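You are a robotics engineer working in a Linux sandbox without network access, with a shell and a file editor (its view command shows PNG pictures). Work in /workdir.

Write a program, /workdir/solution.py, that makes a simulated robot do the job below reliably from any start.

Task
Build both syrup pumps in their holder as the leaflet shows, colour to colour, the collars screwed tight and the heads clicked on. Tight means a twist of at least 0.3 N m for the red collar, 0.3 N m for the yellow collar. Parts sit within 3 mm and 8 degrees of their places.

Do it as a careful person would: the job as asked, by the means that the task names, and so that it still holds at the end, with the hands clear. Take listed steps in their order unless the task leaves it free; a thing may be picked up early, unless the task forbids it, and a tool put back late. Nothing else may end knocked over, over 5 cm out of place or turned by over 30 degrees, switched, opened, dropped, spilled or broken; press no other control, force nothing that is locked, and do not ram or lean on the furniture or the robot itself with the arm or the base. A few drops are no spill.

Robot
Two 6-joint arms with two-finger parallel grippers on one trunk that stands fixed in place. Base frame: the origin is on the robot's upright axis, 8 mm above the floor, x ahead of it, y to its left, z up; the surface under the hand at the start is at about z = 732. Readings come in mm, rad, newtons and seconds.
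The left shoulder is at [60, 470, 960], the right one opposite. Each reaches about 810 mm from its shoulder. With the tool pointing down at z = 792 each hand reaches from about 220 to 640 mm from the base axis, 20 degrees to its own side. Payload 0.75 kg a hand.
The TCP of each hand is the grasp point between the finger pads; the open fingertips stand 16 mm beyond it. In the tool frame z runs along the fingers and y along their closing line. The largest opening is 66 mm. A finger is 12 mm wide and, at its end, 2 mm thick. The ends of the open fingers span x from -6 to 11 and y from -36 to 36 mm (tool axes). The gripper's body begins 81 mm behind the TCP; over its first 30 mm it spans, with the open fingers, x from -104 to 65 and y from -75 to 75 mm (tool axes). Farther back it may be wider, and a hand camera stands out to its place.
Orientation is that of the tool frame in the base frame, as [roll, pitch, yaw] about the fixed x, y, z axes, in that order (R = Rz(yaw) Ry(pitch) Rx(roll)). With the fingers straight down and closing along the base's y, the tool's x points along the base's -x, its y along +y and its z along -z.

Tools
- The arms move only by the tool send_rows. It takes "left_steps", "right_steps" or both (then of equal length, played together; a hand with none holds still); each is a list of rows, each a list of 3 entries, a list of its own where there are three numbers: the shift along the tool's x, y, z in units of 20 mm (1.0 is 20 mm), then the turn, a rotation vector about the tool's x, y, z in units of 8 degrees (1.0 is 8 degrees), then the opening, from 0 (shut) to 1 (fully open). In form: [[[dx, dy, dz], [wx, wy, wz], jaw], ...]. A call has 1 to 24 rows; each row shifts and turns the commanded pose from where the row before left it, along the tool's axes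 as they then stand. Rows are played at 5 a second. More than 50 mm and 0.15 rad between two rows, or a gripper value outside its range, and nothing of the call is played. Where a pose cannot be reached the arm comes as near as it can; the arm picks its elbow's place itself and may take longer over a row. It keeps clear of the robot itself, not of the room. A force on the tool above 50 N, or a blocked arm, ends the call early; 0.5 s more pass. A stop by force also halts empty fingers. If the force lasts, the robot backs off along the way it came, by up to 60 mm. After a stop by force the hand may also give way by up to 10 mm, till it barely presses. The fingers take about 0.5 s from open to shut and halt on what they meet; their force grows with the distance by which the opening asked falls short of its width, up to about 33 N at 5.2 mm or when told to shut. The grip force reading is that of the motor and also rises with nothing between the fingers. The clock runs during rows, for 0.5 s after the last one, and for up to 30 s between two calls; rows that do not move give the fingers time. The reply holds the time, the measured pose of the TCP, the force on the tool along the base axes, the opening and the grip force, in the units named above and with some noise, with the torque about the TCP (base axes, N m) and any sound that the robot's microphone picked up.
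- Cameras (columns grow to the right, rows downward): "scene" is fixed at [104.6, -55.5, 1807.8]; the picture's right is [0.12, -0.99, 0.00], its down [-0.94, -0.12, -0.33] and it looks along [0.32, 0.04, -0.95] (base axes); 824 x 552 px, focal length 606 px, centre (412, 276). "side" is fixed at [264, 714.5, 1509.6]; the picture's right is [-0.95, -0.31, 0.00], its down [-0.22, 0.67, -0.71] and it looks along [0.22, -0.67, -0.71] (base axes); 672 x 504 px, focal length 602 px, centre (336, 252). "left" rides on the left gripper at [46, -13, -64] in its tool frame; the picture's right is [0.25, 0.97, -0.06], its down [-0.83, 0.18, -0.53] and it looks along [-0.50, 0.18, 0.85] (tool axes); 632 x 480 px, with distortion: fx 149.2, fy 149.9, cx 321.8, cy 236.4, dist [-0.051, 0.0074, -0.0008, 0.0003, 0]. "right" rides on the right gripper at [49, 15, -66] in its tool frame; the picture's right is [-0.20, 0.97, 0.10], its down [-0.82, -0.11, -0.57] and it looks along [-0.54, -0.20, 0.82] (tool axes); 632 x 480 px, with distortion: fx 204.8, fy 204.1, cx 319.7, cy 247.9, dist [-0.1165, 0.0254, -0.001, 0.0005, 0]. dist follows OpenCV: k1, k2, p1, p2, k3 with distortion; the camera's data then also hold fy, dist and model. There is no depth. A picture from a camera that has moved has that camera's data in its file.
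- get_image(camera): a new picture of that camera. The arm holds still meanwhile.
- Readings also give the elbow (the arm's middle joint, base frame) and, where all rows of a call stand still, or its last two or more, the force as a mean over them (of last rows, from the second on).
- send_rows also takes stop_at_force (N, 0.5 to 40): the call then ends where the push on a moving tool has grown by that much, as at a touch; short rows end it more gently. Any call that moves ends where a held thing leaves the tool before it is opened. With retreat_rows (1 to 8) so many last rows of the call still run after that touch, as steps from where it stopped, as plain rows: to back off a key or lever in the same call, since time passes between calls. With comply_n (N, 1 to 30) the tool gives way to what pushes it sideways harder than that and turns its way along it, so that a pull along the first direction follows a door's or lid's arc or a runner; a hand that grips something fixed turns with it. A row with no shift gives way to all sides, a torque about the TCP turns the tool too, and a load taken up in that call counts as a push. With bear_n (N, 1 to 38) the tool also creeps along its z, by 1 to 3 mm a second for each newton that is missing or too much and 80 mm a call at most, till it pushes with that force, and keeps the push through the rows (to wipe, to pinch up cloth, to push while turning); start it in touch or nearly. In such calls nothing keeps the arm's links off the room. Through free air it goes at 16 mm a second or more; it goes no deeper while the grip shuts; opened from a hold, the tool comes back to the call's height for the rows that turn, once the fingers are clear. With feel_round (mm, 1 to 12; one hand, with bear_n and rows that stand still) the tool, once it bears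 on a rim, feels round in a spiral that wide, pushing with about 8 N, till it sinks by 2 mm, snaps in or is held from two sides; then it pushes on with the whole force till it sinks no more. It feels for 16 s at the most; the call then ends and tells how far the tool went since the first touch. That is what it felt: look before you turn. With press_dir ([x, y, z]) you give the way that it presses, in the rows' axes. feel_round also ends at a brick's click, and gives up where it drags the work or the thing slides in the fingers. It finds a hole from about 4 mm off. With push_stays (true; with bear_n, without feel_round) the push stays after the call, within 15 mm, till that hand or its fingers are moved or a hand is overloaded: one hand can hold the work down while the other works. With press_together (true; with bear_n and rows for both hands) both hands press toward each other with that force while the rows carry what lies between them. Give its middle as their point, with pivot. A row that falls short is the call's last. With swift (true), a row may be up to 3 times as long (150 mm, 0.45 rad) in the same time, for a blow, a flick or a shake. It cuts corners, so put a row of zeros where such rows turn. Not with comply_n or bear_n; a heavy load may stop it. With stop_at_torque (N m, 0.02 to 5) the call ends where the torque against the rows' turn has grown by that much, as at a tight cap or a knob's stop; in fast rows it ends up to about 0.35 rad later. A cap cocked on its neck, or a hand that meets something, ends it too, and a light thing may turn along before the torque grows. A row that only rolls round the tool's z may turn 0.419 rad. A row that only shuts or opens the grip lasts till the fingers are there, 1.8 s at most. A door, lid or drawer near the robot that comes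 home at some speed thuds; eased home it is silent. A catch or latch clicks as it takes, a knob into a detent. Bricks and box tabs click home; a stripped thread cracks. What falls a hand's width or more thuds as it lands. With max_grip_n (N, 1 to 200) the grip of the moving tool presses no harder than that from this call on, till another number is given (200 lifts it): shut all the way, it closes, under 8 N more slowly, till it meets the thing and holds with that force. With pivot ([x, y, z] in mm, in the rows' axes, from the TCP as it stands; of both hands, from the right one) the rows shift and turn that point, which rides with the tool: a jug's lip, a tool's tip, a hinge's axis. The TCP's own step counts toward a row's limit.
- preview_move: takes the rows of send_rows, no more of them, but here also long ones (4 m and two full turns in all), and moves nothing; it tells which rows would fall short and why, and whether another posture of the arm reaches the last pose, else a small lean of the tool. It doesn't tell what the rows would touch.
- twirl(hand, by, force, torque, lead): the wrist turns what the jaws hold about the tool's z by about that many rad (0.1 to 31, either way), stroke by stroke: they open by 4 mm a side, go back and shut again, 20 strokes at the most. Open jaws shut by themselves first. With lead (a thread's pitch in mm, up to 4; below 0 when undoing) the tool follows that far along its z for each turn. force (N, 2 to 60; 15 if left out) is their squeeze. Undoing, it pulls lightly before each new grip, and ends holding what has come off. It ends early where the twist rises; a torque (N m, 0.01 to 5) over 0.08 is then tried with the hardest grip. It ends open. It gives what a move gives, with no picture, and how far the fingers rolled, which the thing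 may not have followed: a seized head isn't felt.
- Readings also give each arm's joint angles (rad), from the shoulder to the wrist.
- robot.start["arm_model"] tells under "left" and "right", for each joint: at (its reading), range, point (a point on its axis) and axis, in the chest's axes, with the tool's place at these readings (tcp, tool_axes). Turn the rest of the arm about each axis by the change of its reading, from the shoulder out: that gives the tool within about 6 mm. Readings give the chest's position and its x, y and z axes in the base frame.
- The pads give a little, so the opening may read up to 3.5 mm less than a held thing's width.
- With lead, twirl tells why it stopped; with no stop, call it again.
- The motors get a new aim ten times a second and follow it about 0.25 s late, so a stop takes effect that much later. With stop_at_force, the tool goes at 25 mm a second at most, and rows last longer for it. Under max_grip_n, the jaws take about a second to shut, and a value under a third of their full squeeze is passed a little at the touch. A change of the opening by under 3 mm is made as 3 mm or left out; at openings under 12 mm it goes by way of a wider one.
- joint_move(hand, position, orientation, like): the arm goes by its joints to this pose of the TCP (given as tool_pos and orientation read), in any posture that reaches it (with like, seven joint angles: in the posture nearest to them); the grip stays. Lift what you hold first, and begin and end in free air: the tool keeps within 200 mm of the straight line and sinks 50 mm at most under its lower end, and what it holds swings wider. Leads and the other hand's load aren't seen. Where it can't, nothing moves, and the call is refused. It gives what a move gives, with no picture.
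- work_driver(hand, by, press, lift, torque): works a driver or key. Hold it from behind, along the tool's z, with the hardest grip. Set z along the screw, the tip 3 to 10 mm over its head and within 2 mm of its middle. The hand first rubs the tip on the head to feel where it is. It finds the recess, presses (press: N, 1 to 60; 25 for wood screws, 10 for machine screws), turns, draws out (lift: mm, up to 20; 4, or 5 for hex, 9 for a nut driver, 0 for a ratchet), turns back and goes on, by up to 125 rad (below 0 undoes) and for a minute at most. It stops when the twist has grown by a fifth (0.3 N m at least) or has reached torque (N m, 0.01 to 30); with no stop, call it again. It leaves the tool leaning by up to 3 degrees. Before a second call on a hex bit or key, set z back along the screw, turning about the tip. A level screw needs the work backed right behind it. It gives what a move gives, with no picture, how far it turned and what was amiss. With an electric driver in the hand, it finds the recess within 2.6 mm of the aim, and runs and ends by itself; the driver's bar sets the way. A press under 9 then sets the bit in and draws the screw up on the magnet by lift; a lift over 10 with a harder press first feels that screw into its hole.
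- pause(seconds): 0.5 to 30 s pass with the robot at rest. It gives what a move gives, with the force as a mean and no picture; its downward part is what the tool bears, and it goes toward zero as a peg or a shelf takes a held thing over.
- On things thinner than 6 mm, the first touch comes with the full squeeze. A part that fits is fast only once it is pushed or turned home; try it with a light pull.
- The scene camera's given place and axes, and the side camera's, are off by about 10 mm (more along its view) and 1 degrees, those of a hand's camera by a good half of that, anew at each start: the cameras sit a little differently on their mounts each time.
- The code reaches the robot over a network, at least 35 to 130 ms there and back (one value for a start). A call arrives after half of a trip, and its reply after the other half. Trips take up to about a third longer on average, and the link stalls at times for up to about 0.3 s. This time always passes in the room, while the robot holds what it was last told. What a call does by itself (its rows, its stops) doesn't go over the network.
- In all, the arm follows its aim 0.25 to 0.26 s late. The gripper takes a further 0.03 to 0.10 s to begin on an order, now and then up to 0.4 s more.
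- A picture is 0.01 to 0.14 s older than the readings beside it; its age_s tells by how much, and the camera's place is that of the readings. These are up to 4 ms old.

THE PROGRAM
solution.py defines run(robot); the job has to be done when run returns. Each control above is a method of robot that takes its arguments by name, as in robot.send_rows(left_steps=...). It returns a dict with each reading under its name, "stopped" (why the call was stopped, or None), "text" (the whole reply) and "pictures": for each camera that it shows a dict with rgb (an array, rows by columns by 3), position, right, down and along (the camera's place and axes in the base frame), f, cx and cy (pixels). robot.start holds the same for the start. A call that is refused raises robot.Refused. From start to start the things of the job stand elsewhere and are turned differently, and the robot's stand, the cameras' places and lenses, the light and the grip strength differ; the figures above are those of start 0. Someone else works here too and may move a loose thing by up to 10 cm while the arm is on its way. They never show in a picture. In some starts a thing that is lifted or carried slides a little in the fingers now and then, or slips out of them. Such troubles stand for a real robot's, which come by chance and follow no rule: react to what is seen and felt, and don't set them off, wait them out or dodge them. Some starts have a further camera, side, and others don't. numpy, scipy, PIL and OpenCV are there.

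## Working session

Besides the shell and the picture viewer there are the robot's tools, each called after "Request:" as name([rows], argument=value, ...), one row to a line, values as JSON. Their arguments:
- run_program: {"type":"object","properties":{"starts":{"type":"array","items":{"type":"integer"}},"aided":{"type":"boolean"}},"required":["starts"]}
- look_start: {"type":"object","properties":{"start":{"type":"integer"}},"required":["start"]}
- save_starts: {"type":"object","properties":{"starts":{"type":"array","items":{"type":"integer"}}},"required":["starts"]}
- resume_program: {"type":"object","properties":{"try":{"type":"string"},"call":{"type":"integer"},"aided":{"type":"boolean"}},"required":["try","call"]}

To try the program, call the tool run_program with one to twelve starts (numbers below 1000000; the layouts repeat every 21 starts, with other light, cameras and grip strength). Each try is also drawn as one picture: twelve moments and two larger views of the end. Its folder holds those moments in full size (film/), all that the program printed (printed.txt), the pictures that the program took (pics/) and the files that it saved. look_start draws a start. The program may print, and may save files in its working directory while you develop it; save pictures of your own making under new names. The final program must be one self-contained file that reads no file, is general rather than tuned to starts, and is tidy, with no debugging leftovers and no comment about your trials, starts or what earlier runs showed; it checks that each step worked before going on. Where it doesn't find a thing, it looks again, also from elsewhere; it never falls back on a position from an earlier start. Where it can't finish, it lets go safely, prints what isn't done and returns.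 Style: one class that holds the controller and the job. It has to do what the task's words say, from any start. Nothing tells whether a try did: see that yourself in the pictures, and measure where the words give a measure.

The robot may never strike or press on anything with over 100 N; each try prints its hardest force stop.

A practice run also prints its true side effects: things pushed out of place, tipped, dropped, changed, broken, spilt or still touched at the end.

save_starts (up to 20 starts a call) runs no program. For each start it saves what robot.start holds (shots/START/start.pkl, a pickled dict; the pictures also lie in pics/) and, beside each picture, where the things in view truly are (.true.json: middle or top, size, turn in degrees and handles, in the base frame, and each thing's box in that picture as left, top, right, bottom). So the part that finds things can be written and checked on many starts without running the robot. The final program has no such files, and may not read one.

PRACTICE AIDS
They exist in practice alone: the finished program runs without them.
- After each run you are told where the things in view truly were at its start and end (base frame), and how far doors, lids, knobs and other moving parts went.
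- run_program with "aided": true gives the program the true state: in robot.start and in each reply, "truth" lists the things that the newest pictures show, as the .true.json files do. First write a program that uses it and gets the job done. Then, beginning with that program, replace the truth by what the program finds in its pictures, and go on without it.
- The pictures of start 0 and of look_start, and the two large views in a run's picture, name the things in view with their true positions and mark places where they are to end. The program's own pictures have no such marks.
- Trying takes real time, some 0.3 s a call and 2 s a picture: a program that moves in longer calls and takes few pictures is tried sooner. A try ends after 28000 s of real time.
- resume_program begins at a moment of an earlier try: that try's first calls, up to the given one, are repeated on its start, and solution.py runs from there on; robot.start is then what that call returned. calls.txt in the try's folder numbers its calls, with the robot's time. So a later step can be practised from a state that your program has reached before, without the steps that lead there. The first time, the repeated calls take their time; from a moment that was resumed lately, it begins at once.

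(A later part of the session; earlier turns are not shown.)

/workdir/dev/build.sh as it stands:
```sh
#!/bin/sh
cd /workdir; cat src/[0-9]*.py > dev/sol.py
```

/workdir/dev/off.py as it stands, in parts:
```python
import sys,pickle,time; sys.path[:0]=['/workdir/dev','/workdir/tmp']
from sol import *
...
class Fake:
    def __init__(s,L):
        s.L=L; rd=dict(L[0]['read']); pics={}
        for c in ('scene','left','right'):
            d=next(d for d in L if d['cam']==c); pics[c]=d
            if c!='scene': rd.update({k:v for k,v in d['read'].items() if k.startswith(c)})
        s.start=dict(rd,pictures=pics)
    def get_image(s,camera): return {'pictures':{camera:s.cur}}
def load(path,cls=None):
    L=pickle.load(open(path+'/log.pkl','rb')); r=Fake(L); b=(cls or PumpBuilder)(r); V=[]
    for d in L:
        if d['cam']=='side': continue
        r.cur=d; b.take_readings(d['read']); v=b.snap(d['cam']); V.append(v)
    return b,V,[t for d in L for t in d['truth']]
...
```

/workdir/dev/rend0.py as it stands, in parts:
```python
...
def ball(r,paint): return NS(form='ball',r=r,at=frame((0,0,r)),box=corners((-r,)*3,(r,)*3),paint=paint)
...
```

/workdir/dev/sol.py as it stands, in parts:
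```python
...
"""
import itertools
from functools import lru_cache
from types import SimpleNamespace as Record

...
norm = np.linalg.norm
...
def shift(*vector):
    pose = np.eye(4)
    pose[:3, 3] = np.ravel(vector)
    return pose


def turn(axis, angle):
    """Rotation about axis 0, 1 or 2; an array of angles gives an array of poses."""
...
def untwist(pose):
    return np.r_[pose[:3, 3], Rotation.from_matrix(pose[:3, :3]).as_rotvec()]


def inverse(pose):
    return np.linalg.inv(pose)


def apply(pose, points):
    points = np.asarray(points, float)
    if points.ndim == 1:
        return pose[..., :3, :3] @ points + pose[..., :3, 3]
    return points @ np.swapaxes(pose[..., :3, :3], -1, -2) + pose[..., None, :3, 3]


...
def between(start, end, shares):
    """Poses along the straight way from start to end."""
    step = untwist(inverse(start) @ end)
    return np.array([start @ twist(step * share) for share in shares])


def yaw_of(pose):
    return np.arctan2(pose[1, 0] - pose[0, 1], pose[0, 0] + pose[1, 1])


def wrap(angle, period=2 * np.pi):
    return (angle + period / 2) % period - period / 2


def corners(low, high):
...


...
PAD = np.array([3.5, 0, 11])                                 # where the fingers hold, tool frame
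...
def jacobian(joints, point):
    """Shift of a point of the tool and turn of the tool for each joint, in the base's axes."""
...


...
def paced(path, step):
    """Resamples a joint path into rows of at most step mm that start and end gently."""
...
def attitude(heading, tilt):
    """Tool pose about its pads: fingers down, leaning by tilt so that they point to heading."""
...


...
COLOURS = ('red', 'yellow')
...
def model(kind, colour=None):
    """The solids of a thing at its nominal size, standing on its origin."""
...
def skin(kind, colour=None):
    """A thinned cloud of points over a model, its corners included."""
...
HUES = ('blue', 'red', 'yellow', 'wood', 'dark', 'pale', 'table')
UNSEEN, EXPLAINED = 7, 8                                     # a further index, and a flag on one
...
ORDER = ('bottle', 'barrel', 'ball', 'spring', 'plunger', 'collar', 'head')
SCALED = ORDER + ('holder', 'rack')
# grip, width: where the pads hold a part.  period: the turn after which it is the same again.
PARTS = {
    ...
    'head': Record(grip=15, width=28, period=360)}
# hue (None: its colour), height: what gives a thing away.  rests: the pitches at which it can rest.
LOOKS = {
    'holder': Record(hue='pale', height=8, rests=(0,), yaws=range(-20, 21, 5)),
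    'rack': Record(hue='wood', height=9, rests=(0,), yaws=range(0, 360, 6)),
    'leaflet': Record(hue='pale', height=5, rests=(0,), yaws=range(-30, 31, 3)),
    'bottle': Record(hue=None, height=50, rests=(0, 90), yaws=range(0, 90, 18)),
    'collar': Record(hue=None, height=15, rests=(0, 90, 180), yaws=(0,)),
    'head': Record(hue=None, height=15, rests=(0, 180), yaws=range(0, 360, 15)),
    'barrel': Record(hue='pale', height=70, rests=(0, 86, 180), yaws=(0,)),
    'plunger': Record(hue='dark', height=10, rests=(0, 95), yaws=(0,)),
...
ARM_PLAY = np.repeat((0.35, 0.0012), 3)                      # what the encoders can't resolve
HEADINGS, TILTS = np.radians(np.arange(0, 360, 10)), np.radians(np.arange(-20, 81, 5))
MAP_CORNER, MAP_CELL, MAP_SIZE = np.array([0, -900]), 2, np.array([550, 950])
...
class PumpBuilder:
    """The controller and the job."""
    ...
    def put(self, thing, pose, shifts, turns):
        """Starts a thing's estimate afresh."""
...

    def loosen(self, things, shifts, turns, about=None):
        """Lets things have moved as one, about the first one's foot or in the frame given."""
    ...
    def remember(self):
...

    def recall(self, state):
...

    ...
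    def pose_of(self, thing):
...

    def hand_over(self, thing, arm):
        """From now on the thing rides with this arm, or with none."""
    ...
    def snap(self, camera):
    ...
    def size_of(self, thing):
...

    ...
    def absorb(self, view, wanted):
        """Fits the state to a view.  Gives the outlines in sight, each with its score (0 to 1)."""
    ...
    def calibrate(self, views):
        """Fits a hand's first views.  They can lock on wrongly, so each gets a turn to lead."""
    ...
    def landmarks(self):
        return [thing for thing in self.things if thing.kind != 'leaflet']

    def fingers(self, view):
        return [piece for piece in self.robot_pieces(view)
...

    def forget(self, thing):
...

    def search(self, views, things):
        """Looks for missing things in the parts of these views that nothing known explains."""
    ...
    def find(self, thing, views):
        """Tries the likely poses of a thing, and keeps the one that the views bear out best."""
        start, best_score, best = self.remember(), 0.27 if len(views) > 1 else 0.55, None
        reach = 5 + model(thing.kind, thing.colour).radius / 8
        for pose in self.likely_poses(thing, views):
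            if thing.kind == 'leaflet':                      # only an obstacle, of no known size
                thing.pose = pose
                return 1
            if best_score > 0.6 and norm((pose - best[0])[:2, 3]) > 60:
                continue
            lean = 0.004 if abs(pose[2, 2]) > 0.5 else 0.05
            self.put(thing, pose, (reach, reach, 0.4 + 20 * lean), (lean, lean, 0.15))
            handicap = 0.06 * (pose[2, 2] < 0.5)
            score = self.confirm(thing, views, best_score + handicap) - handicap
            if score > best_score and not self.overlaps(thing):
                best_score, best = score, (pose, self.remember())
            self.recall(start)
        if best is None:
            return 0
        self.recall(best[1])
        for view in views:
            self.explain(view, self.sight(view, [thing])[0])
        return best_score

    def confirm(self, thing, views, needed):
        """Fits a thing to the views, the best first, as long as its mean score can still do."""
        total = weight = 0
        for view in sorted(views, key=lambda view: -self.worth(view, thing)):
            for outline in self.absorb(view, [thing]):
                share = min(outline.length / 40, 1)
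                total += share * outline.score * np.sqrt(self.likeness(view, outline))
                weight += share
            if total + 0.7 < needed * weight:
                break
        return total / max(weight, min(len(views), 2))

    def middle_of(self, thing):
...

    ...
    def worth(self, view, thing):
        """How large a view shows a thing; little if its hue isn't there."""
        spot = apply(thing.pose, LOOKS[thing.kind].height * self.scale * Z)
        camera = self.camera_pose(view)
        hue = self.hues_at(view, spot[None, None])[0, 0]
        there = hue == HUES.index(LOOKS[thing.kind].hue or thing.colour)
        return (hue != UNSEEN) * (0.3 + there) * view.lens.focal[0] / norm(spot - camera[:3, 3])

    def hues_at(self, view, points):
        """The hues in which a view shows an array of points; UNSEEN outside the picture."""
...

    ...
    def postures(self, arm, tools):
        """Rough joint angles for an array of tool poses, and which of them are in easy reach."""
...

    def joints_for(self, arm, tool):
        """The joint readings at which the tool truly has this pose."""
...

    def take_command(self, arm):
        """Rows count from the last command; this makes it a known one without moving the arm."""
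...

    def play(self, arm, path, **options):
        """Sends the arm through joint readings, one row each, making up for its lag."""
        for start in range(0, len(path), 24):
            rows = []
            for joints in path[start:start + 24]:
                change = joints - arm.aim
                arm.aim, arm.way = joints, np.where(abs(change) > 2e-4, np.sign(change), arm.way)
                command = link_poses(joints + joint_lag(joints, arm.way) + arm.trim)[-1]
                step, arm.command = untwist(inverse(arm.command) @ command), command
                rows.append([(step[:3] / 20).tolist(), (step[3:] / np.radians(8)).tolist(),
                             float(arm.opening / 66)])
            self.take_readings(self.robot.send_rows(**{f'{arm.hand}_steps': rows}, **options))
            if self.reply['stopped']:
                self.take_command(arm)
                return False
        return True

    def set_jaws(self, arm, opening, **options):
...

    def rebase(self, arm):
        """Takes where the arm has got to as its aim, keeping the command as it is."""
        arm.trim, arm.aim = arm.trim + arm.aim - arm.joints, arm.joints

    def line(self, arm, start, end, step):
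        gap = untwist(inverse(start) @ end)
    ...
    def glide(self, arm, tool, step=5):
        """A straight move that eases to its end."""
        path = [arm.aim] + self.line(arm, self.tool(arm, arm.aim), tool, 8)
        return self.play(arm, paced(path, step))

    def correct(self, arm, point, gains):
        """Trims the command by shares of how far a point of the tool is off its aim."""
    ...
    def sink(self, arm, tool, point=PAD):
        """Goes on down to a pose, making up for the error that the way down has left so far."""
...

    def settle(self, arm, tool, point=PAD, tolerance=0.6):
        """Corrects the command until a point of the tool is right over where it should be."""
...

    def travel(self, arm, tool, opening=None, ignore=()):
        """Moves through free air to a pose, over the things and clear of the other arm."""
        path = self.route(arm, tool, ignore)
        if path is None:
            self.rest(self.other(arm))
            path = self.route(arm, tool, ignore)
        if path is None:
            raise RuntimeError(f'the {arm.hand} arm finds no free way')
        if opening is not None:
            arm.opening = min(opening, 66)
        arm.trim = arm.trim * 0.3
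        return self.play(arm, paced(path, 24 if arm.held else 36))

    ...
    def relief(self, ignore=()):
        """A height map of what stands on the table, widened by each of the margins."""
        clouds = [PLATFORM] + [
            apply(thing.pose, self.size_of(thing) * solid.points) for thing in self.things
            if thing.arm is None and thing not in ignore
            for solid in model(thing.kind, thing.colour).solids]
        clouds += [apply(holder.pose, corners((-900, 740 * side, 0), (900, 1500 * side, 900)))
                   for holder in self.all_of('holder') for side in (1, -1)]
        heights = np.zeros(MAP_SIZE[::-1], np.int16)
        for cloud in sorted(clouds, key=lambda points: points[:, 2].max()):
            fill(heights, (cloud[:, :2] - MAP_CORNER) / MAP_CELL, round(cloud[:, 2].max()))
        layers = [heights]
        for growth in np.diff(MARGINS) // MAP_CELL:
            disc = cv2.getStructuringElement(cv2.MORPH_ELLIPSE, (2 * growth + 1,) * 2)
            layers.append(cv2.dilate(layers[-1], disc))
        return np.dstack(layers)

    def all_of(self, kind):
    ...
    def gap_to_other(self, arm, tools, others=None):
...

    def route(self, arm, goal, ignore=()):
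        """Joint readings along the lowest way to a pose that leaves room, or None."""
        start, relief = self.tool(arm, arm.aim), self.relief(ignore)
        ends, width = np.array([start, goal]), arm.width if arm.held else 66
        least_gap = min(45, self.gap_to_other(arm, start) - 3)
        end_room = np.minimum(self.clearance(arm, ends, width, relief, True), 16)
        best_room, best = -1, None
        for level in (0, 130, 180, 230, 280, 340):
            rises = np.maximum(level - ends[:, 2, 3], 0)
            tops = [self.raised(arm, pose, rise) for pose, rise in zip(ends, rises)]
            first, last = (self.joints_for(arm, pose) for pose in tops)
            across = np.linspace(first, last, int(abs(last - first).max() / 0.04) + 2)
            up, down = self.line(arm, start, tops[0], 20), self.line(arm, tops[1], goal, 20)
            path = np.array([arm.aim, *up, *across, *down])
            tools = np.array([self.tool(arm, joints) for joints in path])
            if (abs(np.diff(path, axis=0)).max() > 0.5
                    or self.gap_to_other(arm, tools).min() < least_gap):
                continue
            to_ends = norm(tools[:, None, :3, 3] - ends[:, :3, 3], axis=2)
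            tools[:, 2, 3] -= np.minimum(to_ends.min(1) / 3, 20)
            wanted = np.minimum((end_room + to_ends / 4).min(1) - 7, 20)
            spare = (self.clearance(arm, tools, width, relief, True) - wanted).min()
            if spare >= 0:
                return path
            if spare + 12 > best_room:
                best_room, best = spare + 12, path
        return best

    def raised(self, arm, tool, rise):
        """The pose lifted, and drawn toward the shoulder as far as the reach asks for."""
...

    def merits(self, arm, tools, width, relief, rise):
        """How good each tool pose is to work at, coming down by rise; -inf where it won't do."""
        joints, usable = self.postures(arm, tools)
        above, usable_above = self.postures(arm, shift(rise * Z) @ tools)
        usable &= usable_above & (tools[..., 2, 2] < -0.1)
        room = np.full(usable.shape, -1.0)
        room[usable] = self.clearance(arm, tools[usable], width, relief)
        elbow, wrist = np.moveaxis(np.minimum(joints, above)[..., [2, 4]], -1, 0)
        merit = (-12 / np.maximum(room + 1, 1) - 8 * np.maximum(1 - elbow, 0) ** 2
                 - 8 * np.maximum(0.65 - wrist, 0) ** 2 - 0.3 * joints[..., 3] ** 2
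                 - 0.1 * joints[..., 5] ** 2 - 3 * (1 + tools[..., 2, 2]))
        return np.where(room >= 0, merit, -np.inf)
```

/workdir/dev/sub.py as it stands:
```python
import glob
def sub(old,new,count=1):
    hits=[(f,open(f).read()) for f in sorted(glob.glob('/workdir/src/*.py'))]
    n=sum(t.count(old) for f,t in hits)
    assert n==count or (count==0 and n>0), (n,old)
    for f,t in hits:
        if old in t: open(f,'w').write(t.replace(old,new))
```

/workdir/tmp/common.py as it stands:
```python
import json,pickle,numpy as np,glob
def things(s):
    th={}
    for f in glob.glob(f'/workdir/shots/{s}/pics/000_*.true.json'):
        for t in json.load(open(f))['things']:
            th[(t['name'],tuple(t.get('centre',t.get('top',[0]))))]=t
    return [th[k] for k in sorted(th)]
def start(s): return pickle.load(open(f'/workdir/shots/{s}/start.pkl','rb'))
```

View /workdir/tmp/a.png

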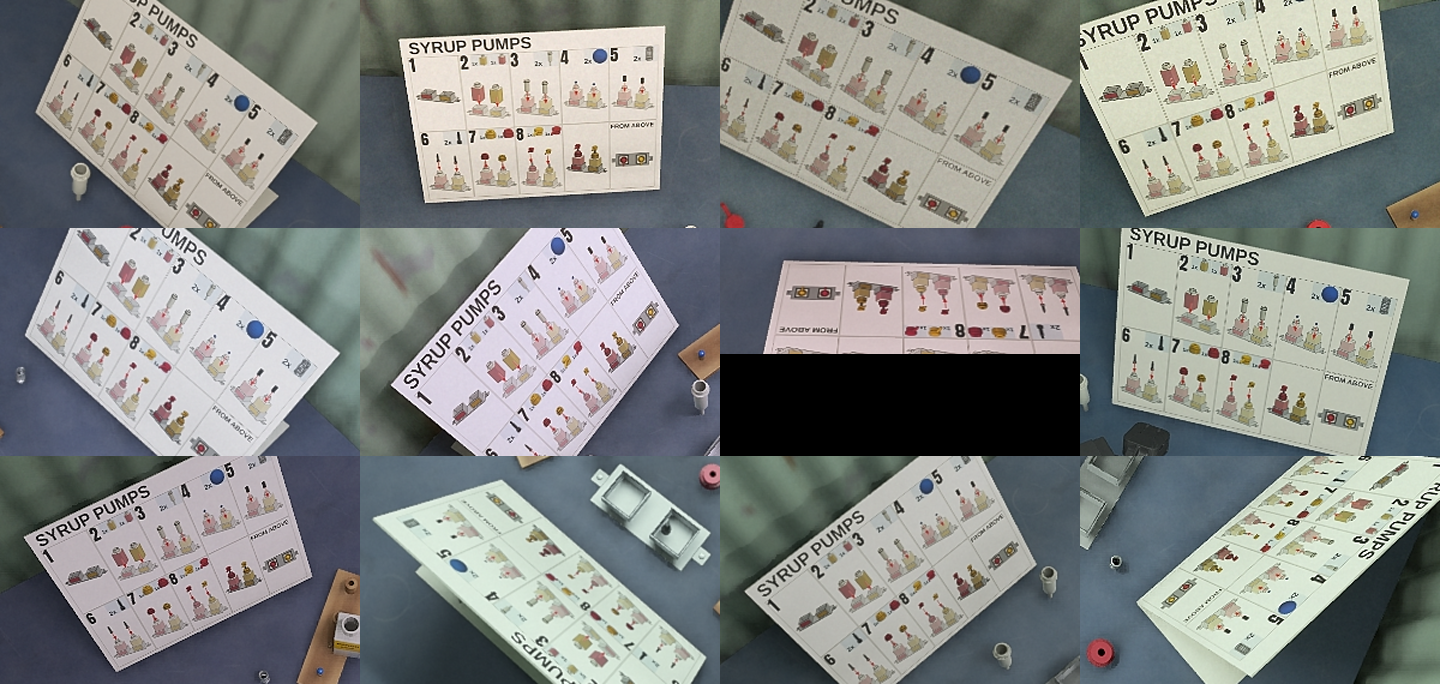

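```bash
cd /workdir && cat > tmp/e.py <<'E'
import sys; sys.path.insert(0,'/workdir/dev')
from sub import sub
t=open('src/35_tables.py').read()
a=t.index("# grip, width: where"); b=t.index("# hue (None")
t=t[:a]+'''# grip, width, force: where and how hard the pads hold a part.  tilt: how far they may lean on it.
# period: the turn after which it is the same again.  on, seat: what it rests on, and how high up.
# lead: the level on it that must hit the opening.  drop: how far above its seat it is let go.
Part = namedtuple('Part', 'grip width force tilt period on seat lead drop')
PARTS = {
    'bottle': Part(87.5, 32, 200, 60, 90, 'holder', 4, 0, 0),
    'barrel': Part(96, 24, 200, 100, 10, 'bottle', 7.8, 0, 0),
    'ball': Part(6, 12, 12, 180, 10, 'barrel', 35.4, 0, 64.6),
    'spring': Part(22, 17, 8, 100, 10, 'barrel', 49.8, 0, 38),
    'plunger': Part(37, 10, 20, 100, 10, 'barrel', 80, 0, 0),
    'collar': Part(10, 41, 200, 180, 10, 'bottle', 82.2, 25, 5.8),
    'head': Part(15, 28, 200, 180, 360, 'plunger', 42.3, 0, 5.8)}
'''+t[b:]
t=t.replace("HEADINGS, TILTS = np.radians(np.arange(0, 360, 10)), np.radians(np.arange(-20, 81, 5))",
'''HEADINGS, TILTS = np.radians(np.arange(0, 360, 10)), np.radians(np.arange(-180, 180, 7.5))[:, None]
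FINGERTIPS = corners((-1.5, -6, 16), (8.5, 6, 16))
HOVER, JAW_ROOM = 55, 12
# x, y, z, heading and tilt of the left hand for a first look round; the right one mirrors it.
SURVEY = [(500, 300, 230, 10, 30), (480, 480, 230, 70, 0), (400, 400, 260, 0, 15),
          (450, 250, 230, -90, 0), (400, 250, 240, -160, -25), (400, 60, 220, -100, 15),
          (440, 100, 230, -40, 35), (330, 150, 220, 10, -5)]''')
open('src/35_tables.py','w').write(t)
sub("import itertools\n","import itertools\nfrom collections import namedtuple\n")
sub("rests=(0, 86, 180)","rests=(0, 86)")
sub('''    def rebase(self, arm):
        """Takes where the arm has got to as its aim, keeping the command as it is."""
        arm.trim, arm.aim = arm.trim + arm.aim - arm.joints, arm.joints

''','')
sub('''            if self.reply['stopped']:
                self.take_command(arm)
                return False
        return True
''','''            stopped = self.reply['stopped']
            if stopped:
                self.take_command(arm)
                raise RuntimeError(stopped)
''')
sub("        return self.play(arm, paced(path, step))","        self.play(arm, paced(path, step))")
sub("        return self.play(arm, paced(path, 24 if arm.held else 36))","        self.play(arm, paced(path, 24 if arm.held else 36))")
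sub('''    def travel(self, arm, tool, opening=None, ignore=()):
        """Moves through free air to a pose, over the things and clear of the other arm."""
        path = self.route(arm, tool, ignore)
        if path is None:
            self.rest(self.other(arm))
            path = self.route(arm, tool, ignore)
''','''    def travel(self, arm, tool, opening=66):
        """Moves through free air to a pose, over the things and clear of the other arm."""
        path = self.route(arm, tool)
        if path is None:
            self.rest(self.other(arm))
            path = self.route(arm, tool)
''')
sub("        if opening is not None:\n","        if not arm.held:\n")
sub("def route(self, arm, goal, ignore=()):","def route(self, arm, goal):")
sub("self.tool(arm, arm.aim), self.relief(ignore)","self.tool(arm, arm.aim), self.relief()")
sub("            if thing.arm is None and thing not in ignore\n","            if thing.arm is None and not any(thing is one for one in ignore)\n")
sub('''    def merits(self, arm, tools, width, relief, rise):
        """How good each tool pose is to work at, coming down by rise; -inf where it won't do."""
        joints, usable = self.postures(arm, tools)
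        above, usable_above = self.postures(arm, shift(rise * Z) @ tools)
        usable &= usable_above & (tools[..., 2, 2] < -0.1)
''','''    def merits(self, arm, tools, width, relief, rise, allowed=True):
        """How good each tool pose is to work at, coming down by rise; -inf where it won't do."""
        joints, usable = self.postures(arm, tools)
        above, usable_above = self.postures(arm, shift(rise * Z) @ tools)
        usable &= usable_above & (tools[..., 2, 2] < -0.1) & allowed
''')
sub('''        return [thing for thing in self.things if thing.kind != 'leaflet']
''','''        return [thing for thing in self.things if thing.kind != 'leaflet'
                and not (thing.pump and thing.kind in ('ball', 'spring'))]
''')
sub("        spot = apply(thing.pose, LOOKS[thing.kind].height * self.scale * Z)","        spot = apply(self.pose_of(thing), LOOKS[thing.kind].height * self.scale * Z)")
sub("score = self.confirm(thing, views, best_score + handicap) - handicap","score = self.confirm(thing, views, best_score + handicap, min(len(views), 2)) - handicap")
sub("def confirm(self, thing, views, needed):","def confirm(self, thing, views, needed=0, least_views=0.4):")
sub("return total / max(weight, min(len(views), 2))","return total / max(weight, least_views)")
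E
python tmp/e.py
cat > src/55_look.py <<'E'

    # ------------------------------------------------------------ looking round

    def survey(self):
        """Calibrates both arms on the bold things, and finds everything on the table."""
        for arm in self.arms.values():
            self.take_command(arm)
        self.withdraw()
        views = [self.snap('scene')]
        self.search(views, [thing for thing in self.missing if thing.colour or thing.kind == 'rack'])
        for arm in self.arms.values():
            for x, y, z, heading, tilt in SURVEY:
                self.travel(arm, shift(x, y * arm.side, z)
                            @ attitude(np.radians(heading * arm.side), np.radians(tilt)))
                views.append(self.snap(arm.hand))
            self.rest(arm)
            self.calibrate(views[-len(SURVEY):])
        for thing in list(self.things):
            self.forget(thing)
        self.search(views, list(self.missing))
        if self.missing:
            self.search(views + self.sweep(TABLE_SPOTS), list(self.missing))
        if not self.all_of('holder'):
            raise LookupError('the holder is not to be seen')
        self.read_labels(views)

    def read_labels(self, views):
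        """Sees which pocket of the holder bears which colour."""
        holder = self.all_of('holder')[0]
        labels = apply(holder.pose, self.scale * np.array(
            [[(-29.7, side * y, z) for y in range(28, 73, 4) for z in (11, 18, 26)]
             for side in (1, -1)]))
        hues = np.hstack([self.hues_at(view, labels) % EXPLAINED for view in views])
        holder.colour = max(COLOURS, key=lambda one: (hues == HUES.index(one)).sum(1) @ (1, -1))

    def vantage(self, arm, point, stances, liking, keep_off=None):
        """Takes a hand's camera to look at a point, if it can; liking rates the headings.

        A stance is the distance, the slope of the line of sight and the tool's tilt.
        """
        eye = self.mounts[arm.hand].pose[:3, 3]
        tools = np.array([shift(point) @ attitude(HEADINGS, np.radians(slope))
                          @ shift(PAD - distance * Z) @ turn(1, np.radians(slope - tilt))
                          @ shift(-eye) for distance, slope, tilt in stances])
        merits = self.merits(arm, shift(-15 * Z) @ tools, 66, self.relief(), 15)
        merits += liking + 3 * (1 + tools[..., 2, 2]) - 0.25 * np.arange(len(stances))[:, None]
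        for k in np.argsort(-merits.ravel())[:np.sum(merits > -9)]:
            tool = tools.reshape(-1, 4, 4)[k]
            if (keep_off is None or self.gap_to_other(arm, tool, keep_off) > 55
                    and self.route(arm, tool) is not None):
                self.travel(arm, tool)
                return True
        return False

    def watch(self, arm, point, tools):
        """Brings the other hand to look on from the side while this one moves through poses."""
        heading = np.arctan2(*(tools[0][1::-1, 2] - tools[0][1::-1, 0]))
        stances = [(distance, slope, slope + 8) for distance in (150, 190, 240, 300, 400)
                   for slope in (60, 50, 38)]
        self.vantage(self.other(arm), point, stances, -2 * np.cos(HEADINGS - heading) ** 2,
                     np.array(tools))

    def sweep(self, spots):
        """Fresh views of these spots on the table, from changing sides."""
        self.withdraw()
        views = [self.snap('scene')]
        stances = [(distance, slope, slope + 15) for distance in (270, 340) for slope in (15, 30, 45)]
        for arm in self.arms.values():
            for k, spot in enumerate(spot for spot in spots if (spot[1] > 0) == (arm.side > 0)):
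                if self.vantage(arm, np.r_[spot, 0], stances, 2 * np.cos(HEADINGS - 2.4 * k)):
                    views.append(self.snap(arm.hand))
                    self.absorb(views[-1], self.landmarks())
            self.rest(arm)
        return views

    def look_for(self, thing):
        """Finds a missing thing: round where it was last, else on the whole table."""
        ring = [thing.pose[:2, 3] + 70 * np.array([np.cos(a), np.sin(a)]) for a in HEADINGS[::7]]
        views = []
        for spots in (ring, TABLE_SPOTS, TABLE_SPOTS[::-1] + 60):
            views += self.sweep(spots)
            self.search(views, list(self.missing))
            if thing in self.things:
                return
        raise LookupError(f'a {thing.kind} is not to be found')

    def look(self, thing, *arms):
        """Updates the state from these hands' cameras; tells how well they show the thing."""
        views = [self.snap(arm.hand) for arm in arms]
        for view in views:
            self.absorb(view, [one for one in self.landmarks() if one is not thing])
        start, best_score, best = self.remember(), -1, None
        for slack in (0.4, 1.5, 4):
            self.recall(start)
            self.loosen([thing], 0, (0, 0, 0.05 * slack * (PARTS[thing.kind].period > 10)),
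                        self.pose_of(thing))
            if thing.arm:
                self.loosen([thing], slack * np.array([1, 0.3, 1]),
                            slack * np.array([0.008, 0.04, 0.008]), self.tool(thing.arm) @ shift(PAD))
            else:
                self.loosen([thing], slack * np.array([1, 1, 1 if thing.pump else 0.1]),
                            slack * np.array([0.005, 0.005, 0.02]))
            score = self.confirm(thing, views)
            if score > max(best_score + 0.06, 0.2) or best is None:
                best_score, best = score, self.remember()
            if score > 0.65:
                break
        self.recall(best)
        return best_score

    def check_held(self, arm):
        """Sees from both hands how the held thing sits in the fingers."""
        if not self.grips(arm):
            raise RuntimeError(f'the {arm.held.kind} is not between the fingers')
        if self.look(arm.held, self.other(arm), arm) < SEEN:
            raise RuntimeError(f'the {arm.held.kind} has shifted in the fingers')
E
cat > src/60_handle.py <<'E'

    # ------------------------------------------------------------ choosing grasps

    def stack(self, colour):
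        return [thing for thing in self.things if thing.pump == colour]

    def fitted(self, kind, colour):
        return next((thing for thing in self.stack(colour) if thing.kind == kind), None)

    def seat(self, kind, colour):
        """The upright pose in which a part is to rest in its pump."""
        holder = self.all_of('holder')[0]
        if kind == 'holder':
            return holder.pose @ shift(self.scale * (50 if colour == holder.colour else -50) * Y)
        base = self.fitted(PARTS[kind].on, colour)
        under = base.pose if base else self.seat(PARTS[kind].on, colour)
        return shift(apply(under, self.scale * PARTS[kind].seat * Z)) @ turn(2, yaw_of(holder.pose))

    def mouth(self, colour):
        """The top of a pump as it stands: what the next part goes into or over."""
        return max([apply(self.seat('holder', colour), self.scale * 35 * Z)] + [
            apply(thing.pose, self.scale * model(thing.kind, thing.colour).box[-1, 2] * Z)
            for thing in self.stack(colour)], key=lambda point: point[2])

    def drop_off(self, kind, colour):
        """Where a part is let go in its pump, and how far it has to come down to there."""
        pose = shift(self.scale * PARTS[kind].drop * Z) @ self.seat(kind, colour)
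        return pose, max(self.mouth(colour)[2] - pose[2, 3], 0) + 25

    def opening_for(self, thing):
        return self.scale * PARTS[thing.kind].width + JAW_ROOM

    def grasps(self, thing, pose):
        """Tool poses, by tilt and heading, that hold a thing which has this pose."""
        tools = pose @ shift(self.scale * PARTS[thing.kind].grip * Z) @ attitude(HEADINGS, TILTS)
        ground = apply(pose, self.scale * skin(thing.kind, thing.colour))[:, 2].min()
        lowest = apply(tools, FINGERTIPS)[..., 2].min(-1)
        tools[..., 2, 3] += np.maximum(np.clip(ground, 0, 11) + 1 - lowest, 0)
        return tools

    def grasp_merits(self, thing, pose, relief, rise=HOVER):
        """The merits of these grasps, by arm, tilt and heading."""
        tools = self.grasps(thing, pose)
        allowed = (abs(tools[..., 2, 1]) < 0.1) & (abs(TILTS) <= np.radians(PARTS[thing.kind].tilt))
        if thing.kind == 'head':                             # keep the pads off the spout
            allowed &= abs(np.sin(HEADINGS)) < 0.7
        return np.array([self.merits(arm, tools, self.opening_for(thing), relief, rise, allowed)
                         for arm in self.arms.values()])

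    def place_merits(self, thing, merits):
        """What each grasp is worth at a place where the thing may be turned by its period."""
        return np.max([np.roll(merits, k, -1)
                       for k in range(0, len(HEADINGS), PARTS[thing.kind].period // 10)], 0)

    def stopovers(self, thing, relief):
        """Poses on free spots of the table in which a thing can be put down for another grasp."""
        room = MAP_CELL * cv2.distanceTransform(np.uint8(relief[..., 0] < 1), cv2.DIST_L2, 3)
        rows, columns = np.mgrid[:MAP_SIZE[1], :MAP_SIZE[0]]
        spots = MAP_CORNER + MAP_CELL * np.dstack([columns, rows])
        pockets = [self.seat('holder', colour)[:2, 3] for colour in COLOURS]
        room = np.minimum.reduce([room] + [norm(spots - pocket, axis=2) - 70 for pocket in pockets])
        shape, poses = model(thing.kind, thing.colour), []
        for wish in ((360, 0), (360, 160), (360, -160)):
            cost = norm(spots - wish, axis=2) + 8 * np.maximum(shape.radius + 30 - room, 0)
            spot = shift(*spots.reshape(-1, 2)[cost.argmin()], 0)
            poses += [spot @ turn(2, yaw) for yaw in HEADINGS[:PARTS[thing.kind].period // 10:4]]
            if self.pose_of(thing)[2, 2] < 0.7:
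                poses += [spot @ turn(2, yaw) @ self.resting(thing, pitch) for yaw in HEADINGS[::6]
                          for pitch in LOOKS[thing.kind].rests if pitch % 180]
        return poses

    def plan(self, thing, colour, direct=True):
        """The best (merit, arm, tool pose, stopover or None) to get a loose thing into its pump."""
        relief = self.relief([thing])
        goal, rise = self.drop_off(thing.kind, colour)
        picks = self.grasp_merits(thing, thing.pose, relief)
        places = self.place_merits(thing, self.grasp_merits(
            thing, goal, self.relief([thing] + self.stack(colour)), rise))
        options = [(picks + places, None)] if direct else []
        if not direct or options[0][0].max() < -2 * STOPOVER_COST:
            for pose in self.stopovers(thing, relief):
                there = self.grasp_merits(thing, pose, relief)
                onward = max((there + places).max(), -50 + 10 * pose[2, 2]) - STOPOVER_COST
                options.append((picks + self.place_merits(thing, there) + onward, pose))
        merits, stopover = max(options, key=lambda option: option[0].max())
        arm, *grasp = np.unravel_index(merits.argmax(), merits.shape)
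        return (merits.max(), list(self.arms.values())[arm],
                self.grasps(thing, thing.pose)[tuple(grasp)], stopover)

    # ------------------------------------------------------------ handling

    def grips(self, arm):
        width = self.scale * PARTS[arm.held.kind].width
        return 0.7 * width - 3 < arm.width < width + 4

    def approach(self, arm, thing, tool):
        """Brings the open fingers round a thing, following it as the camera sees it better."""
        grip = self.scale * PARTS[thing.kind].grip * Z
        offset = shift(-apply(thing.pose, grip)) @ tool

        def above(rise):
            return shift(apply(thing.pose, grip) + rise * Z) @ offset

        self.rest(self.other(arm))
        self.travel(arm, above(HOVER), self.opening_for(thing))
        for rise in (24, 8, 0):
            if rise and self.look(thing, arm) < SEEN:
                self.forget(thing)
                raise RuntimeError(f'the {thing.kind} is not where it was seen')
            self.sink(arm, above(rise))
        self.settle(arm, above(0), tolerance=0.9)

    def pick(self, arm, thing, tool):
        self.approach(arm, thing, tool)
        self.set_jaws(arm, 0, max_grip_n=PARTS[thing.kind].force)
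        self.hand_over(thing, arm)
        self.loosen([thing], (0.7, 1.5, 0.7), (0.03, 0.05, 0.06), self.tool(arm) @ shift(PAD))
        for rack in self.all_of('rack'):
            if (abs(apply(inverse(rack.pose), self.middle_of(thing))) < (140, 60, 80)).all():
                self.loosen([rack], (2, 2, 0), (0, 0, 0.015))
        self.lift(arm, 25)
        if not self.grips(arm):
            raise RuntimeError(f'the fingers missed the {thing.kind}')
        self.look(thing, arm)

    def lift(self, arm, rise):
        self.glide(arm, self.raised(arm, self.tool(arm, arm.aim), rise), 12)

    def release(self, arm, rise=40):
        self.hand_over(arm.held, None)
        self.set_jaws(arm, arm.width + JAW_ROOM + 2)
        self.lift(arm, rise)

    def bring(self, arm, goal, rise, ignore=()):
        """Carries the held thing to rise above a goal.  Gives the yaw there that suits the arm."""
        thing = arm.held
        goals = goal @ turn(2, HEADINGS[::PARTS[thing.kind].period // 10])
        tools = goals @ inverse(thing.pose)
        merits = self.merits(arm, shift(3 * Z) @ tools, self.opening_for(thing),
                             self.relief(ignore), rise - 10)
        if merits.max() == -np.inf:
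            raise RuntimeError(f'the {thing.kind} sits in the fingers in a way that is of no use')
        tool = tools[merits.argmax()]
        self.travel(arm, shift(rise * Z) @ tool)
        self.watch(arm, goal[:3, 3] + (rise - 25) * Z, [shift((rise + 20) * Z) @ tool, tool])
        self.check_held(arm)
        return shift(-goal[:3, 3]) @ goals[merits.argmax()]

    def lower(self, arm, end, stir=0):
        """Goes down to a pose in short steps, stirring where it is held up.  Gives what's left."""
        start, stalls = self.tool(arm, arm.aim), 0
        left = self.tool(arm)[2, 3] - end[2, 3]
        while left > (1 if stalls < 2 else 3) and stalls < 5:
            height = max(left - 9, -2 * stalls)
            aim = between(end, start, [np.clip(height / max((start - end)[2, 3], 1), 0, 1)])[0]
            aim[2, 3] = end[2, 3] + height
            self.correct(arm, arm.held.pose[:3, 3], (0.5, 0.5, 0))
            self.glide(arm, aim)
            if stalls > 1 and stir:
                self.play(arm, [self.joints_for(arm, shift(stir * stalls * turn(2, a)[:3, 0]) @ aim)
                                for a in HEADINGS[::4]] + [arm.aim])
            before, left = left, self.tool(arm)[2, 3] - end[2, 3]
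            stalls = stalls + 1 if before - left < 2 else 0
        return left

    def set_down(self, arm, pose):
        thing = arm.held
        pose = shift(pose[:3, 3]) @ self.bring(arm, pose, 35)
        self.sink(arm, shift(12 * Z) @ pose @ inverse(thing.pose), thing.pose[:3, 3])
        self.check_held(arm)
        self.sink(arm, shift(5 * Z) @ pose @ inverse(thing.pose), thing.pose[:3, 3])
        self.lower(arm, shift(-0.5 * Z) @ pose @ inverse(thing.pose))
        self.release(arm)
        self.put(thing, shift((thing.pose - pose)[:3, 3] * (1, 1, 0)) @ pose,
                 (2, 2, 0.4), (0.004, 0.004, 0.05))
        if self.look(thing, self.other(arm), arm) < SEEN:
            self.forget(thing)

    def insert(self, arm, colour):
        """Lines the held part up with its pump and lowers it to where it is let go."""
        thing, other = arm.held, self.other(arm)
        lead = self.scale * PARTS[thing.kind].lead * Z
        yaw = self.bring(arm, *self.drop_off(thing.kind, colour), self.stack(colour))

        def over_mouth(gap):
            return shift(self.mouth(colour) + gap * Z - lead) @ yaw @ inverse(thing.pose)

        def goal():
            return shift(self.drop_off(thing.kind, colour)[0][:3, 3]) @ yaw

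        for gap in (13, 5):
            self.sink(arm, over_mouth(gap), apply(thing.pose, lead))
        self.check_held(arm)
        self.settle(arm, over_mouth(5), apply(thing.pose, lead))
        self.lower(arm, goal() @ inverse(thing.pose), stir=0.7)
        self.shake_up(colour)
        self.look(thing, other, arm)
        error = untwist(inverse(goal()) @ self.pose_of(thing))
        if norm(error[:3]) > 4.5 or norm(error[3:5]) > 0.15 or not self.grips(arm):
            raise RuntimeError(f'the {thing.kind} did not go in')

    def shake_up(self, colour):
        """A pump has play in its pocket, and its parts in one another."""
        if self.stack(colour):
            self.loosen(self.stack(colour), (0.5, 0.5, 0.1), (0.006, 0.006, 0.015),
                        self.seat('bottle', colour))
        for thing in self.stack(colour):
            self.loosen([thing], 0.3, 0.006 * (thing.kind != 'bottle'))

    def recover(self):
        """After a setback: hands up and away, and what they have lost is missing again."""
        for arm in self.arms.values():
            if arm.held and not self.grips(arm):
                self.forget(arm.held)
            if not arm.held and arm.opening == 0:
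                self.set_jaws(arm, arm.width + JAW_ROOM)
            if self.tool(arm)[2, 3] < 220:
                self.lift(arm, 50)
        for thing in self.landmarks():
            if thing.arm is None and thing.kind != 'holder':
                self.loosen([thing], (1, 1, 0), (0, 0, 0.01))

    def put_away(self, arm):
        """Sets the held thing down wherever the grasp allows."""
        thing, relief = arm.held, self.relief()
        spins = turn(2, HEADINGS[::PARTS[thing.kind].period // 10]) @ inverse(thing.pose)
        self.set_down(arm, max(self.stopovers(thing, relief), key=lambda pose: self.merits(
            arm, shift(3 * Z) @ pose @ spins, self.opening_for(thing), relief, HOVER).max()))

    def withdraw(self):
        for hand in ('left', 'right', 'left'):               # either may be in the other's way
            self.rest(self.arms[hand])
E
cat > src/70_job.py <<'E'

    # ------------------------------------------------------------ the steps of the job

    def check_seated(self, thing, arm, rise=0):
        """Sees that a part which was let go is in its seat, or at most rise above it."""
        seat = self.seat(thing.kind, thing.pump)
        self.loosen([thing], 1, 0.02)
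        if self.look(thing, self.other(arm), arm) < SEEN:
            self.forget(thing)
            raise RuntimeError(f'the {thing.kind} is not in its pump')
        error = untwist(inverse(seat) @ thing.pose)[:3]
        if norm(error[:2]) > 3.5 or not -4 < error[2] < rise + 2.5 or thing.pose[2, 2] < 0.99:
            thing.pump = None
            raise RuntimeError(f'the {thing.kind} sits askew')

    def check_ball(self, ball, arm):
        """Looks down the barrel; a ball that isn't seen there is looked for outside."""
        colour = ball.pump
        stances = [(distance, 0, tilt) for distance in (130, 160) for tilt in (20, 35, 50)]
        inside = self.middle_of(ball) + corners((-1, -1, 0), (1, 1, 1))[None] * np.c_[0:6][:, None]
        if self.vantage(arm, self.mouth(colour), stances, 0):
            view = self.snap(arm.hand)
            self.absorb(view, self.landmarks())
            if np.mean(self.hues_at(view, inside) == HUES.index('blue')) < 0.1:
                self.forget(ball)
                raise RuntimeError('the ball is not in its barrel')

    def twist_on(self, arm, thing):
        """The torque, in N m, with which a thing resists turning clockwise about its axis."""
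        lever = (self.tool(arm) - self.pose_of(thing))[:3, 3] / 1000
        return arm.torque[2] + np.cross(lever, arm.force)[2]

    def swing(self, arm, tool, start, end):
        """Turns a tool pose about the upright through its pads, from one angle to another."""
        centre = shift(apply(tool, PAD))
        angles = np.linspace(start, end, int(abs(end - start) / 0.1) + 3)[1:]
        self.play(arm, [self.joints_for(arm, pose)
                        for pose in centre @ turn(2, angles) @ inverse(centre) @ tool])

    def plan_strokes(self, thing):
        """The arm, first tool pose and angle of the best clockwise stroke on a fitted part."""
        merits = self.grasp_merits(thing, thing.pose, self.relief(self.stack(thing.pump)))
        merits[:, abs(TILTS[:, 0]) > 0.8] = -np.inf
        worst = np.minimum.accumulate([np.roll(merits, k, -1) for k in range(13)])[1:]
        worst += 3 * np.log(np.arange(1, 13))[:, None, None, None]
        steps, arm, *grasp = np.unravel_index(worst.argmax(), worst.shape)
        return (list(self.arms.values())[arm], self.grasps(thing, thing.pose)[tuple(grasp)],
                HEADINGS[steps + 1])

    def stroke(self, arm, collar, tool, span, twists):
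        """Turns the collar until it is tight, by span at most.  Gives the angle that it went."""
        angle = 0
        while angle < span and not self.is_tight(twists):
            rising = len(twists) > 4 and twists[-1] > np.median(twists) + 0.15
            step = min(np.radians(3 if rising else 11), span - angle + 1e-6)
            self.swing(arm, tool, -angle, -angle - step)
            angle += step
            twists.append(self.twist_on(arm, collar))
        return angle

    def is_tight(self, twists):
        """Well over the twist asked for, or over it for a while, as when the pads slip."""
        gains = np.array(twists[-4:]) - np.median(twists or 0)
        return len(twists) > 4 and (gains[-1] > 1.7 * TIGHT or np.sum(gains > TIGHT) >= 3)

    def tighten(self, collar):
        upright = shift(collar.pose[:3, 3]) @ turn(2, yaw_of(collar.pose))
        self.put(collar, upright, 0.7, 0.01)
        arm, tool, span = self.plan_strokes(collar)
        offset, twists, total = shift(-upright[:3, 3]) @ tool, [], 0
        self.approach(arm, collar, tool)
        while True:
            tool = shift(collar.pose[:3, 3] - 1.5 * Z) @ offset
            self.set_jaws(arm, 0, max_grip_n=PARTS['collar'].force)
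            angle = self.stroke(arm, collar, tool, span, twists)
            total += angle
            self.set_jaws(arm, self.opening_for(collar))
            self.shake_up(collar.pump)
            if self.is_tight(twists) or total > 22:
                break
            self.swing(arm, tool, -angle, 0)
            self.loosen([collar], (0.5, 0.5, 1), 0)
            self.look(collar, arm)
            self.sink(arm, shift(collar.pose[:3, 3]) @ offset)
        self.lift(arm, HOVER + 10)
        self.check_seated(collar, arm)
        if not self.is_tight(twists):
            collar.pump = None
            raise RuntimeError('the collar does not get tight')

    def press(self, arm):
        """Pushes the held head straight down, harder step by step, until it clicks."""
        line = self.tool(arm, arm.aim)
        for _ in range(24):
            rates = jacobian(arm.joints, PAD)
            on_line = self.joints_for(arm, shift((self.tool(arm) - line)[2, 3] * Z) @ line)
            arm.trim = (arm.trim + 0.6 * (on_line - arm.joints) - 1.5 * rates[2] / STIFFNESS
                        - inverse(rates)[:, 2])
            self.play(arm, [arm.aim])
            if self.clicked or arm.force[2] > 42:
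                break

    def aim_spout(self, head, arm):
        """Turns the held head, which sits on its plunger, until its spout points the right way."""
        for _ in range(3):
            self.loosen([head], 0.5, (0.01, 0.01, 0.1))
            self.look(head, self.other(arm), arm)
            error = wrap(yaw_of(self.all_of('holder')[0].pose) - yaw_of(self.pose_of(head)))
            if abs(error) < np.radians(2.5):
                break
            self.swing(arm, self.tool(arm, arm.aim), 0, np.clip(error, -0.3, 0.3))

    def mount(self, arm, colour):
        """Puts the held part into its pump, fastens it and checks the result."""
        thing = arm.held
        self.clicked = False
        self.insert(arm, colour)
        if thing.kind == 'head':
            relaxed = arm.trim
            if not self.clicked:
                self.press(arm)
            arm.trim = relaxed
            self.glide(arm, shift(-self.scale * PARTS['head'].drop * Z) @ self.tool(arm, arm.aim))
            if not self.clicked:
                raise RuntimeError('the head did not click')
            self.aim_spout(thing, arm)
        self.release(arm, HOVER + 10 if thing.kind == 'collar' else 40)
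        thing.pump = colour
        if thing.kind in ('ball', 'spring'):
            self.put(thing, self.seat(thing.kind, colour), 0, 0)
        else:
            self.check_seated(thing, arm, 8 * (thing.kind == 'collar'))
        if thing.kind == 'ball':
            self.check_ball(thing, arm)
        if thing.kind == 'collar':
            self.tighten(thing)

    def blocker(self):
        """A loose part that stands in or over a pocket of the holder."""
        for thing, colour in itertools.product(self.things, COLOURS):
            if thing.kind in ORDER[1:] and not thing.pump and not self.fitted('bottle', colour):
                cloud = apply(inverse(self.seat('holder', colour)) @ self.pose_of(thing),
                              self.scale * skin(thing.kind, thing.colour))
                if abs(cloud[:, :2]).max(1).min() < 36 * self.scale:
                    return thing
        return None

    def choose(self, kind, colour):
        """The loose part for a pump; of two alike, the one that leaves the better for the other."""
        for thing in list(self.missing):
            if thing in self.missing and thing.kind == kind and thing.colour in (None, colour):
                self.look_for(thing)
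        loose = [one for one in self.all_of(kind) if not one.pump and one.colour in (None, colour)]
        if len(loose) < 2:
            return loose[0]
        colours = sorted(COLOURS, key=lambda one: one != colour)
        return max(loose, loose[::-1], key=lambda pair: sum(
            max(self.plan(*move)[0], -99) for move in zip(pair, colours)))[0]

    def advance(self, kind, colour):
        """Makes the next move toward fitting a part."""
        blocker = self.blocker() if kind == 'bottle' else None
        thing = blocker or self.choose(kind, colour)
        merit, arm, tool, stopover = self.plan(thing, thing.colour or colour, not blocker)
        if merit == -np.inf:
            self.forget(thing)
            raise RuntimeError(f'no hand can take the {thing.kind} as it lies')
        self.pick(arm, thing, tool)
        if stopover is None:
            self.mount(arm, colour)
        else:
            self.set_down(arm, stopover)

    def fit(self, kind, colour):
        """Fits one part, trying again after setbacks."""
        for attempt in range(14):
            holding = next((arm for arm in self.arms.values() if arm.held), None)
            try:
                if not holding:
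                    self.advance(kind, colour)
                elif holding.held.kind == kind and attempt % 3:
                    self.mount(holding, colour)
                else:
                    self.put_away(holding)
                if self.fitted(kind, colour):
                    return
            except RuntimeError as setback:
                print(f'{colour} pump: {setback}; trying again')
                self.recover()
        raise LookupError(f'the {kind} of the {colour} pump could not be fitted')

    def build(self):
        steps = list(itertools.product(ORDER, COLOURS))
        try:
            self.survey()
            while steps:
                self.fit(*steps[0])
                steps.pop(0)
            print('Both pumps are built.')
        except (LookupError, RuntimeError, self.robot.Refused) as trouble:
            print(f'Stopped: {trouble}. Not done:',
                  ', '.join(f'{colour} {kind}' for kind, colour in steps))
        with suppress(RuntimeError, self.robot.Refused):
            for arm in self.arms.values():
                if arm.held:
                    self.put_away(arm)
            self.withdraw()


def run(robot):
    PumpBuilder(robot).build()
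E
cat > tmp/e.py <<'E'
import sys; sys.path.insert(0,'/workdir/dev')
from sub import sub
sub("from functools","from contextlib import suppress\nfrom functools")
sub("HOVER, JAW_ROOM = 55, 12\n",'''HOVER, JAW_ROOM = 55, 12
TIGHT = 0.3                                                  # N m
SEEN = 0.2                                                   # the least score of a thing in sight
STOPOVER_COST = 5
TABLE_SPOTS = np.array([(x, y) for y in (-500, -300, -90, 90, 300, 500) for x in (350, 520, 670)])
''')
sub("PAD = np.array([3.5, 0, 11]) ","STIFFNESS = np.array([43, 300, 400, 10, 37, 10.4]) * 1000    # N mm per rad\nPAD = np.array([3.5, 0, 11]) ")
sub("        self.reply = reply\n","        self.reply = reply\n        self.clicked |= 'snap' in reply['text'].partition('heard')[2]\n")
sub("        self.scale = 1.0\n","        self.clicked = False\n        self.scale = 1.0\n")
sub('''            rest = turn(1, np.radians(pitch)) @ shift(-size * shape.middle)
            lowest = min(apply(rest, size * solid.points)[:, 2].min() for solid in shape.solids)
            rest[2, 3] -= lowest / (1.08 if pitch % 180 and thing.kind != 'bottle' else 1)
''','''            rest = self.resting(thing, pitch)
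''')
sub('''    def likely_poses(self''','''    def resting(self, thing, pitch):
        """The pose in which a thing rests over the origin at a pitch."""
        shape, size = model(thing.kind, thing.colour), self.size_of(thing)
        rest = turn(1, np.radians(pitch)) @ shift(-size * shape.middle)
        lowest = min(apply(rest, size * solid.points)[:, 2].min() for solid in shape.solids)
        rest[2, 3] -= lowest / (1.08 if pitch % 180 and thing.kind != 'bottle' else 1)
        return rest

    def likely_poses(self''')
E
python tmp/e.py; sed -i "s/s.start=dict(rd,pictures=pics)/s.start=dict(rd,pictures=pics,text='')/; s/b.take_readings(d\['read'\])/b.take_readings(dict(d['read'],text=''))/" dev/off.py; sh dev/build.sh; python -c "
import sys; sys.path.insert(0,'dev')
import sol,pickle; d=pickle.load(open('shots/0/start.pkl','rb')); print(d.keys())"; grep -rh heard runs/*/calls.txt runs/*/log.txt | sort | uniq -c | head; tail -5 runs/015_start1/calls.txt | cut -c1-300
```

```text
dict_keys(['stopped', 'text', 'time_s', 'left_tool_pos', 'left_orientation', 'left_contact_force', 'left_wrist_torque', 'left_grip_width', 'left_grasp_force', 'left_joint angles', 'left_elbow', 'right_tool_pos', 'right_orientation', 'right_contact_force', 'right_wrist_torque', 'right_grip_width', 'right_grasp_force', 'right_joint angles', 'right_elbow', 'chest position', 'chest axes', 'pictures', 'arm_model'])
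      1   [433] heard: snap
441 508.5 s send_rows
442 508.6 s get_image
443 509.6 s send_rows
444 513.2 s send_rows
445 513.2 s get_image
```

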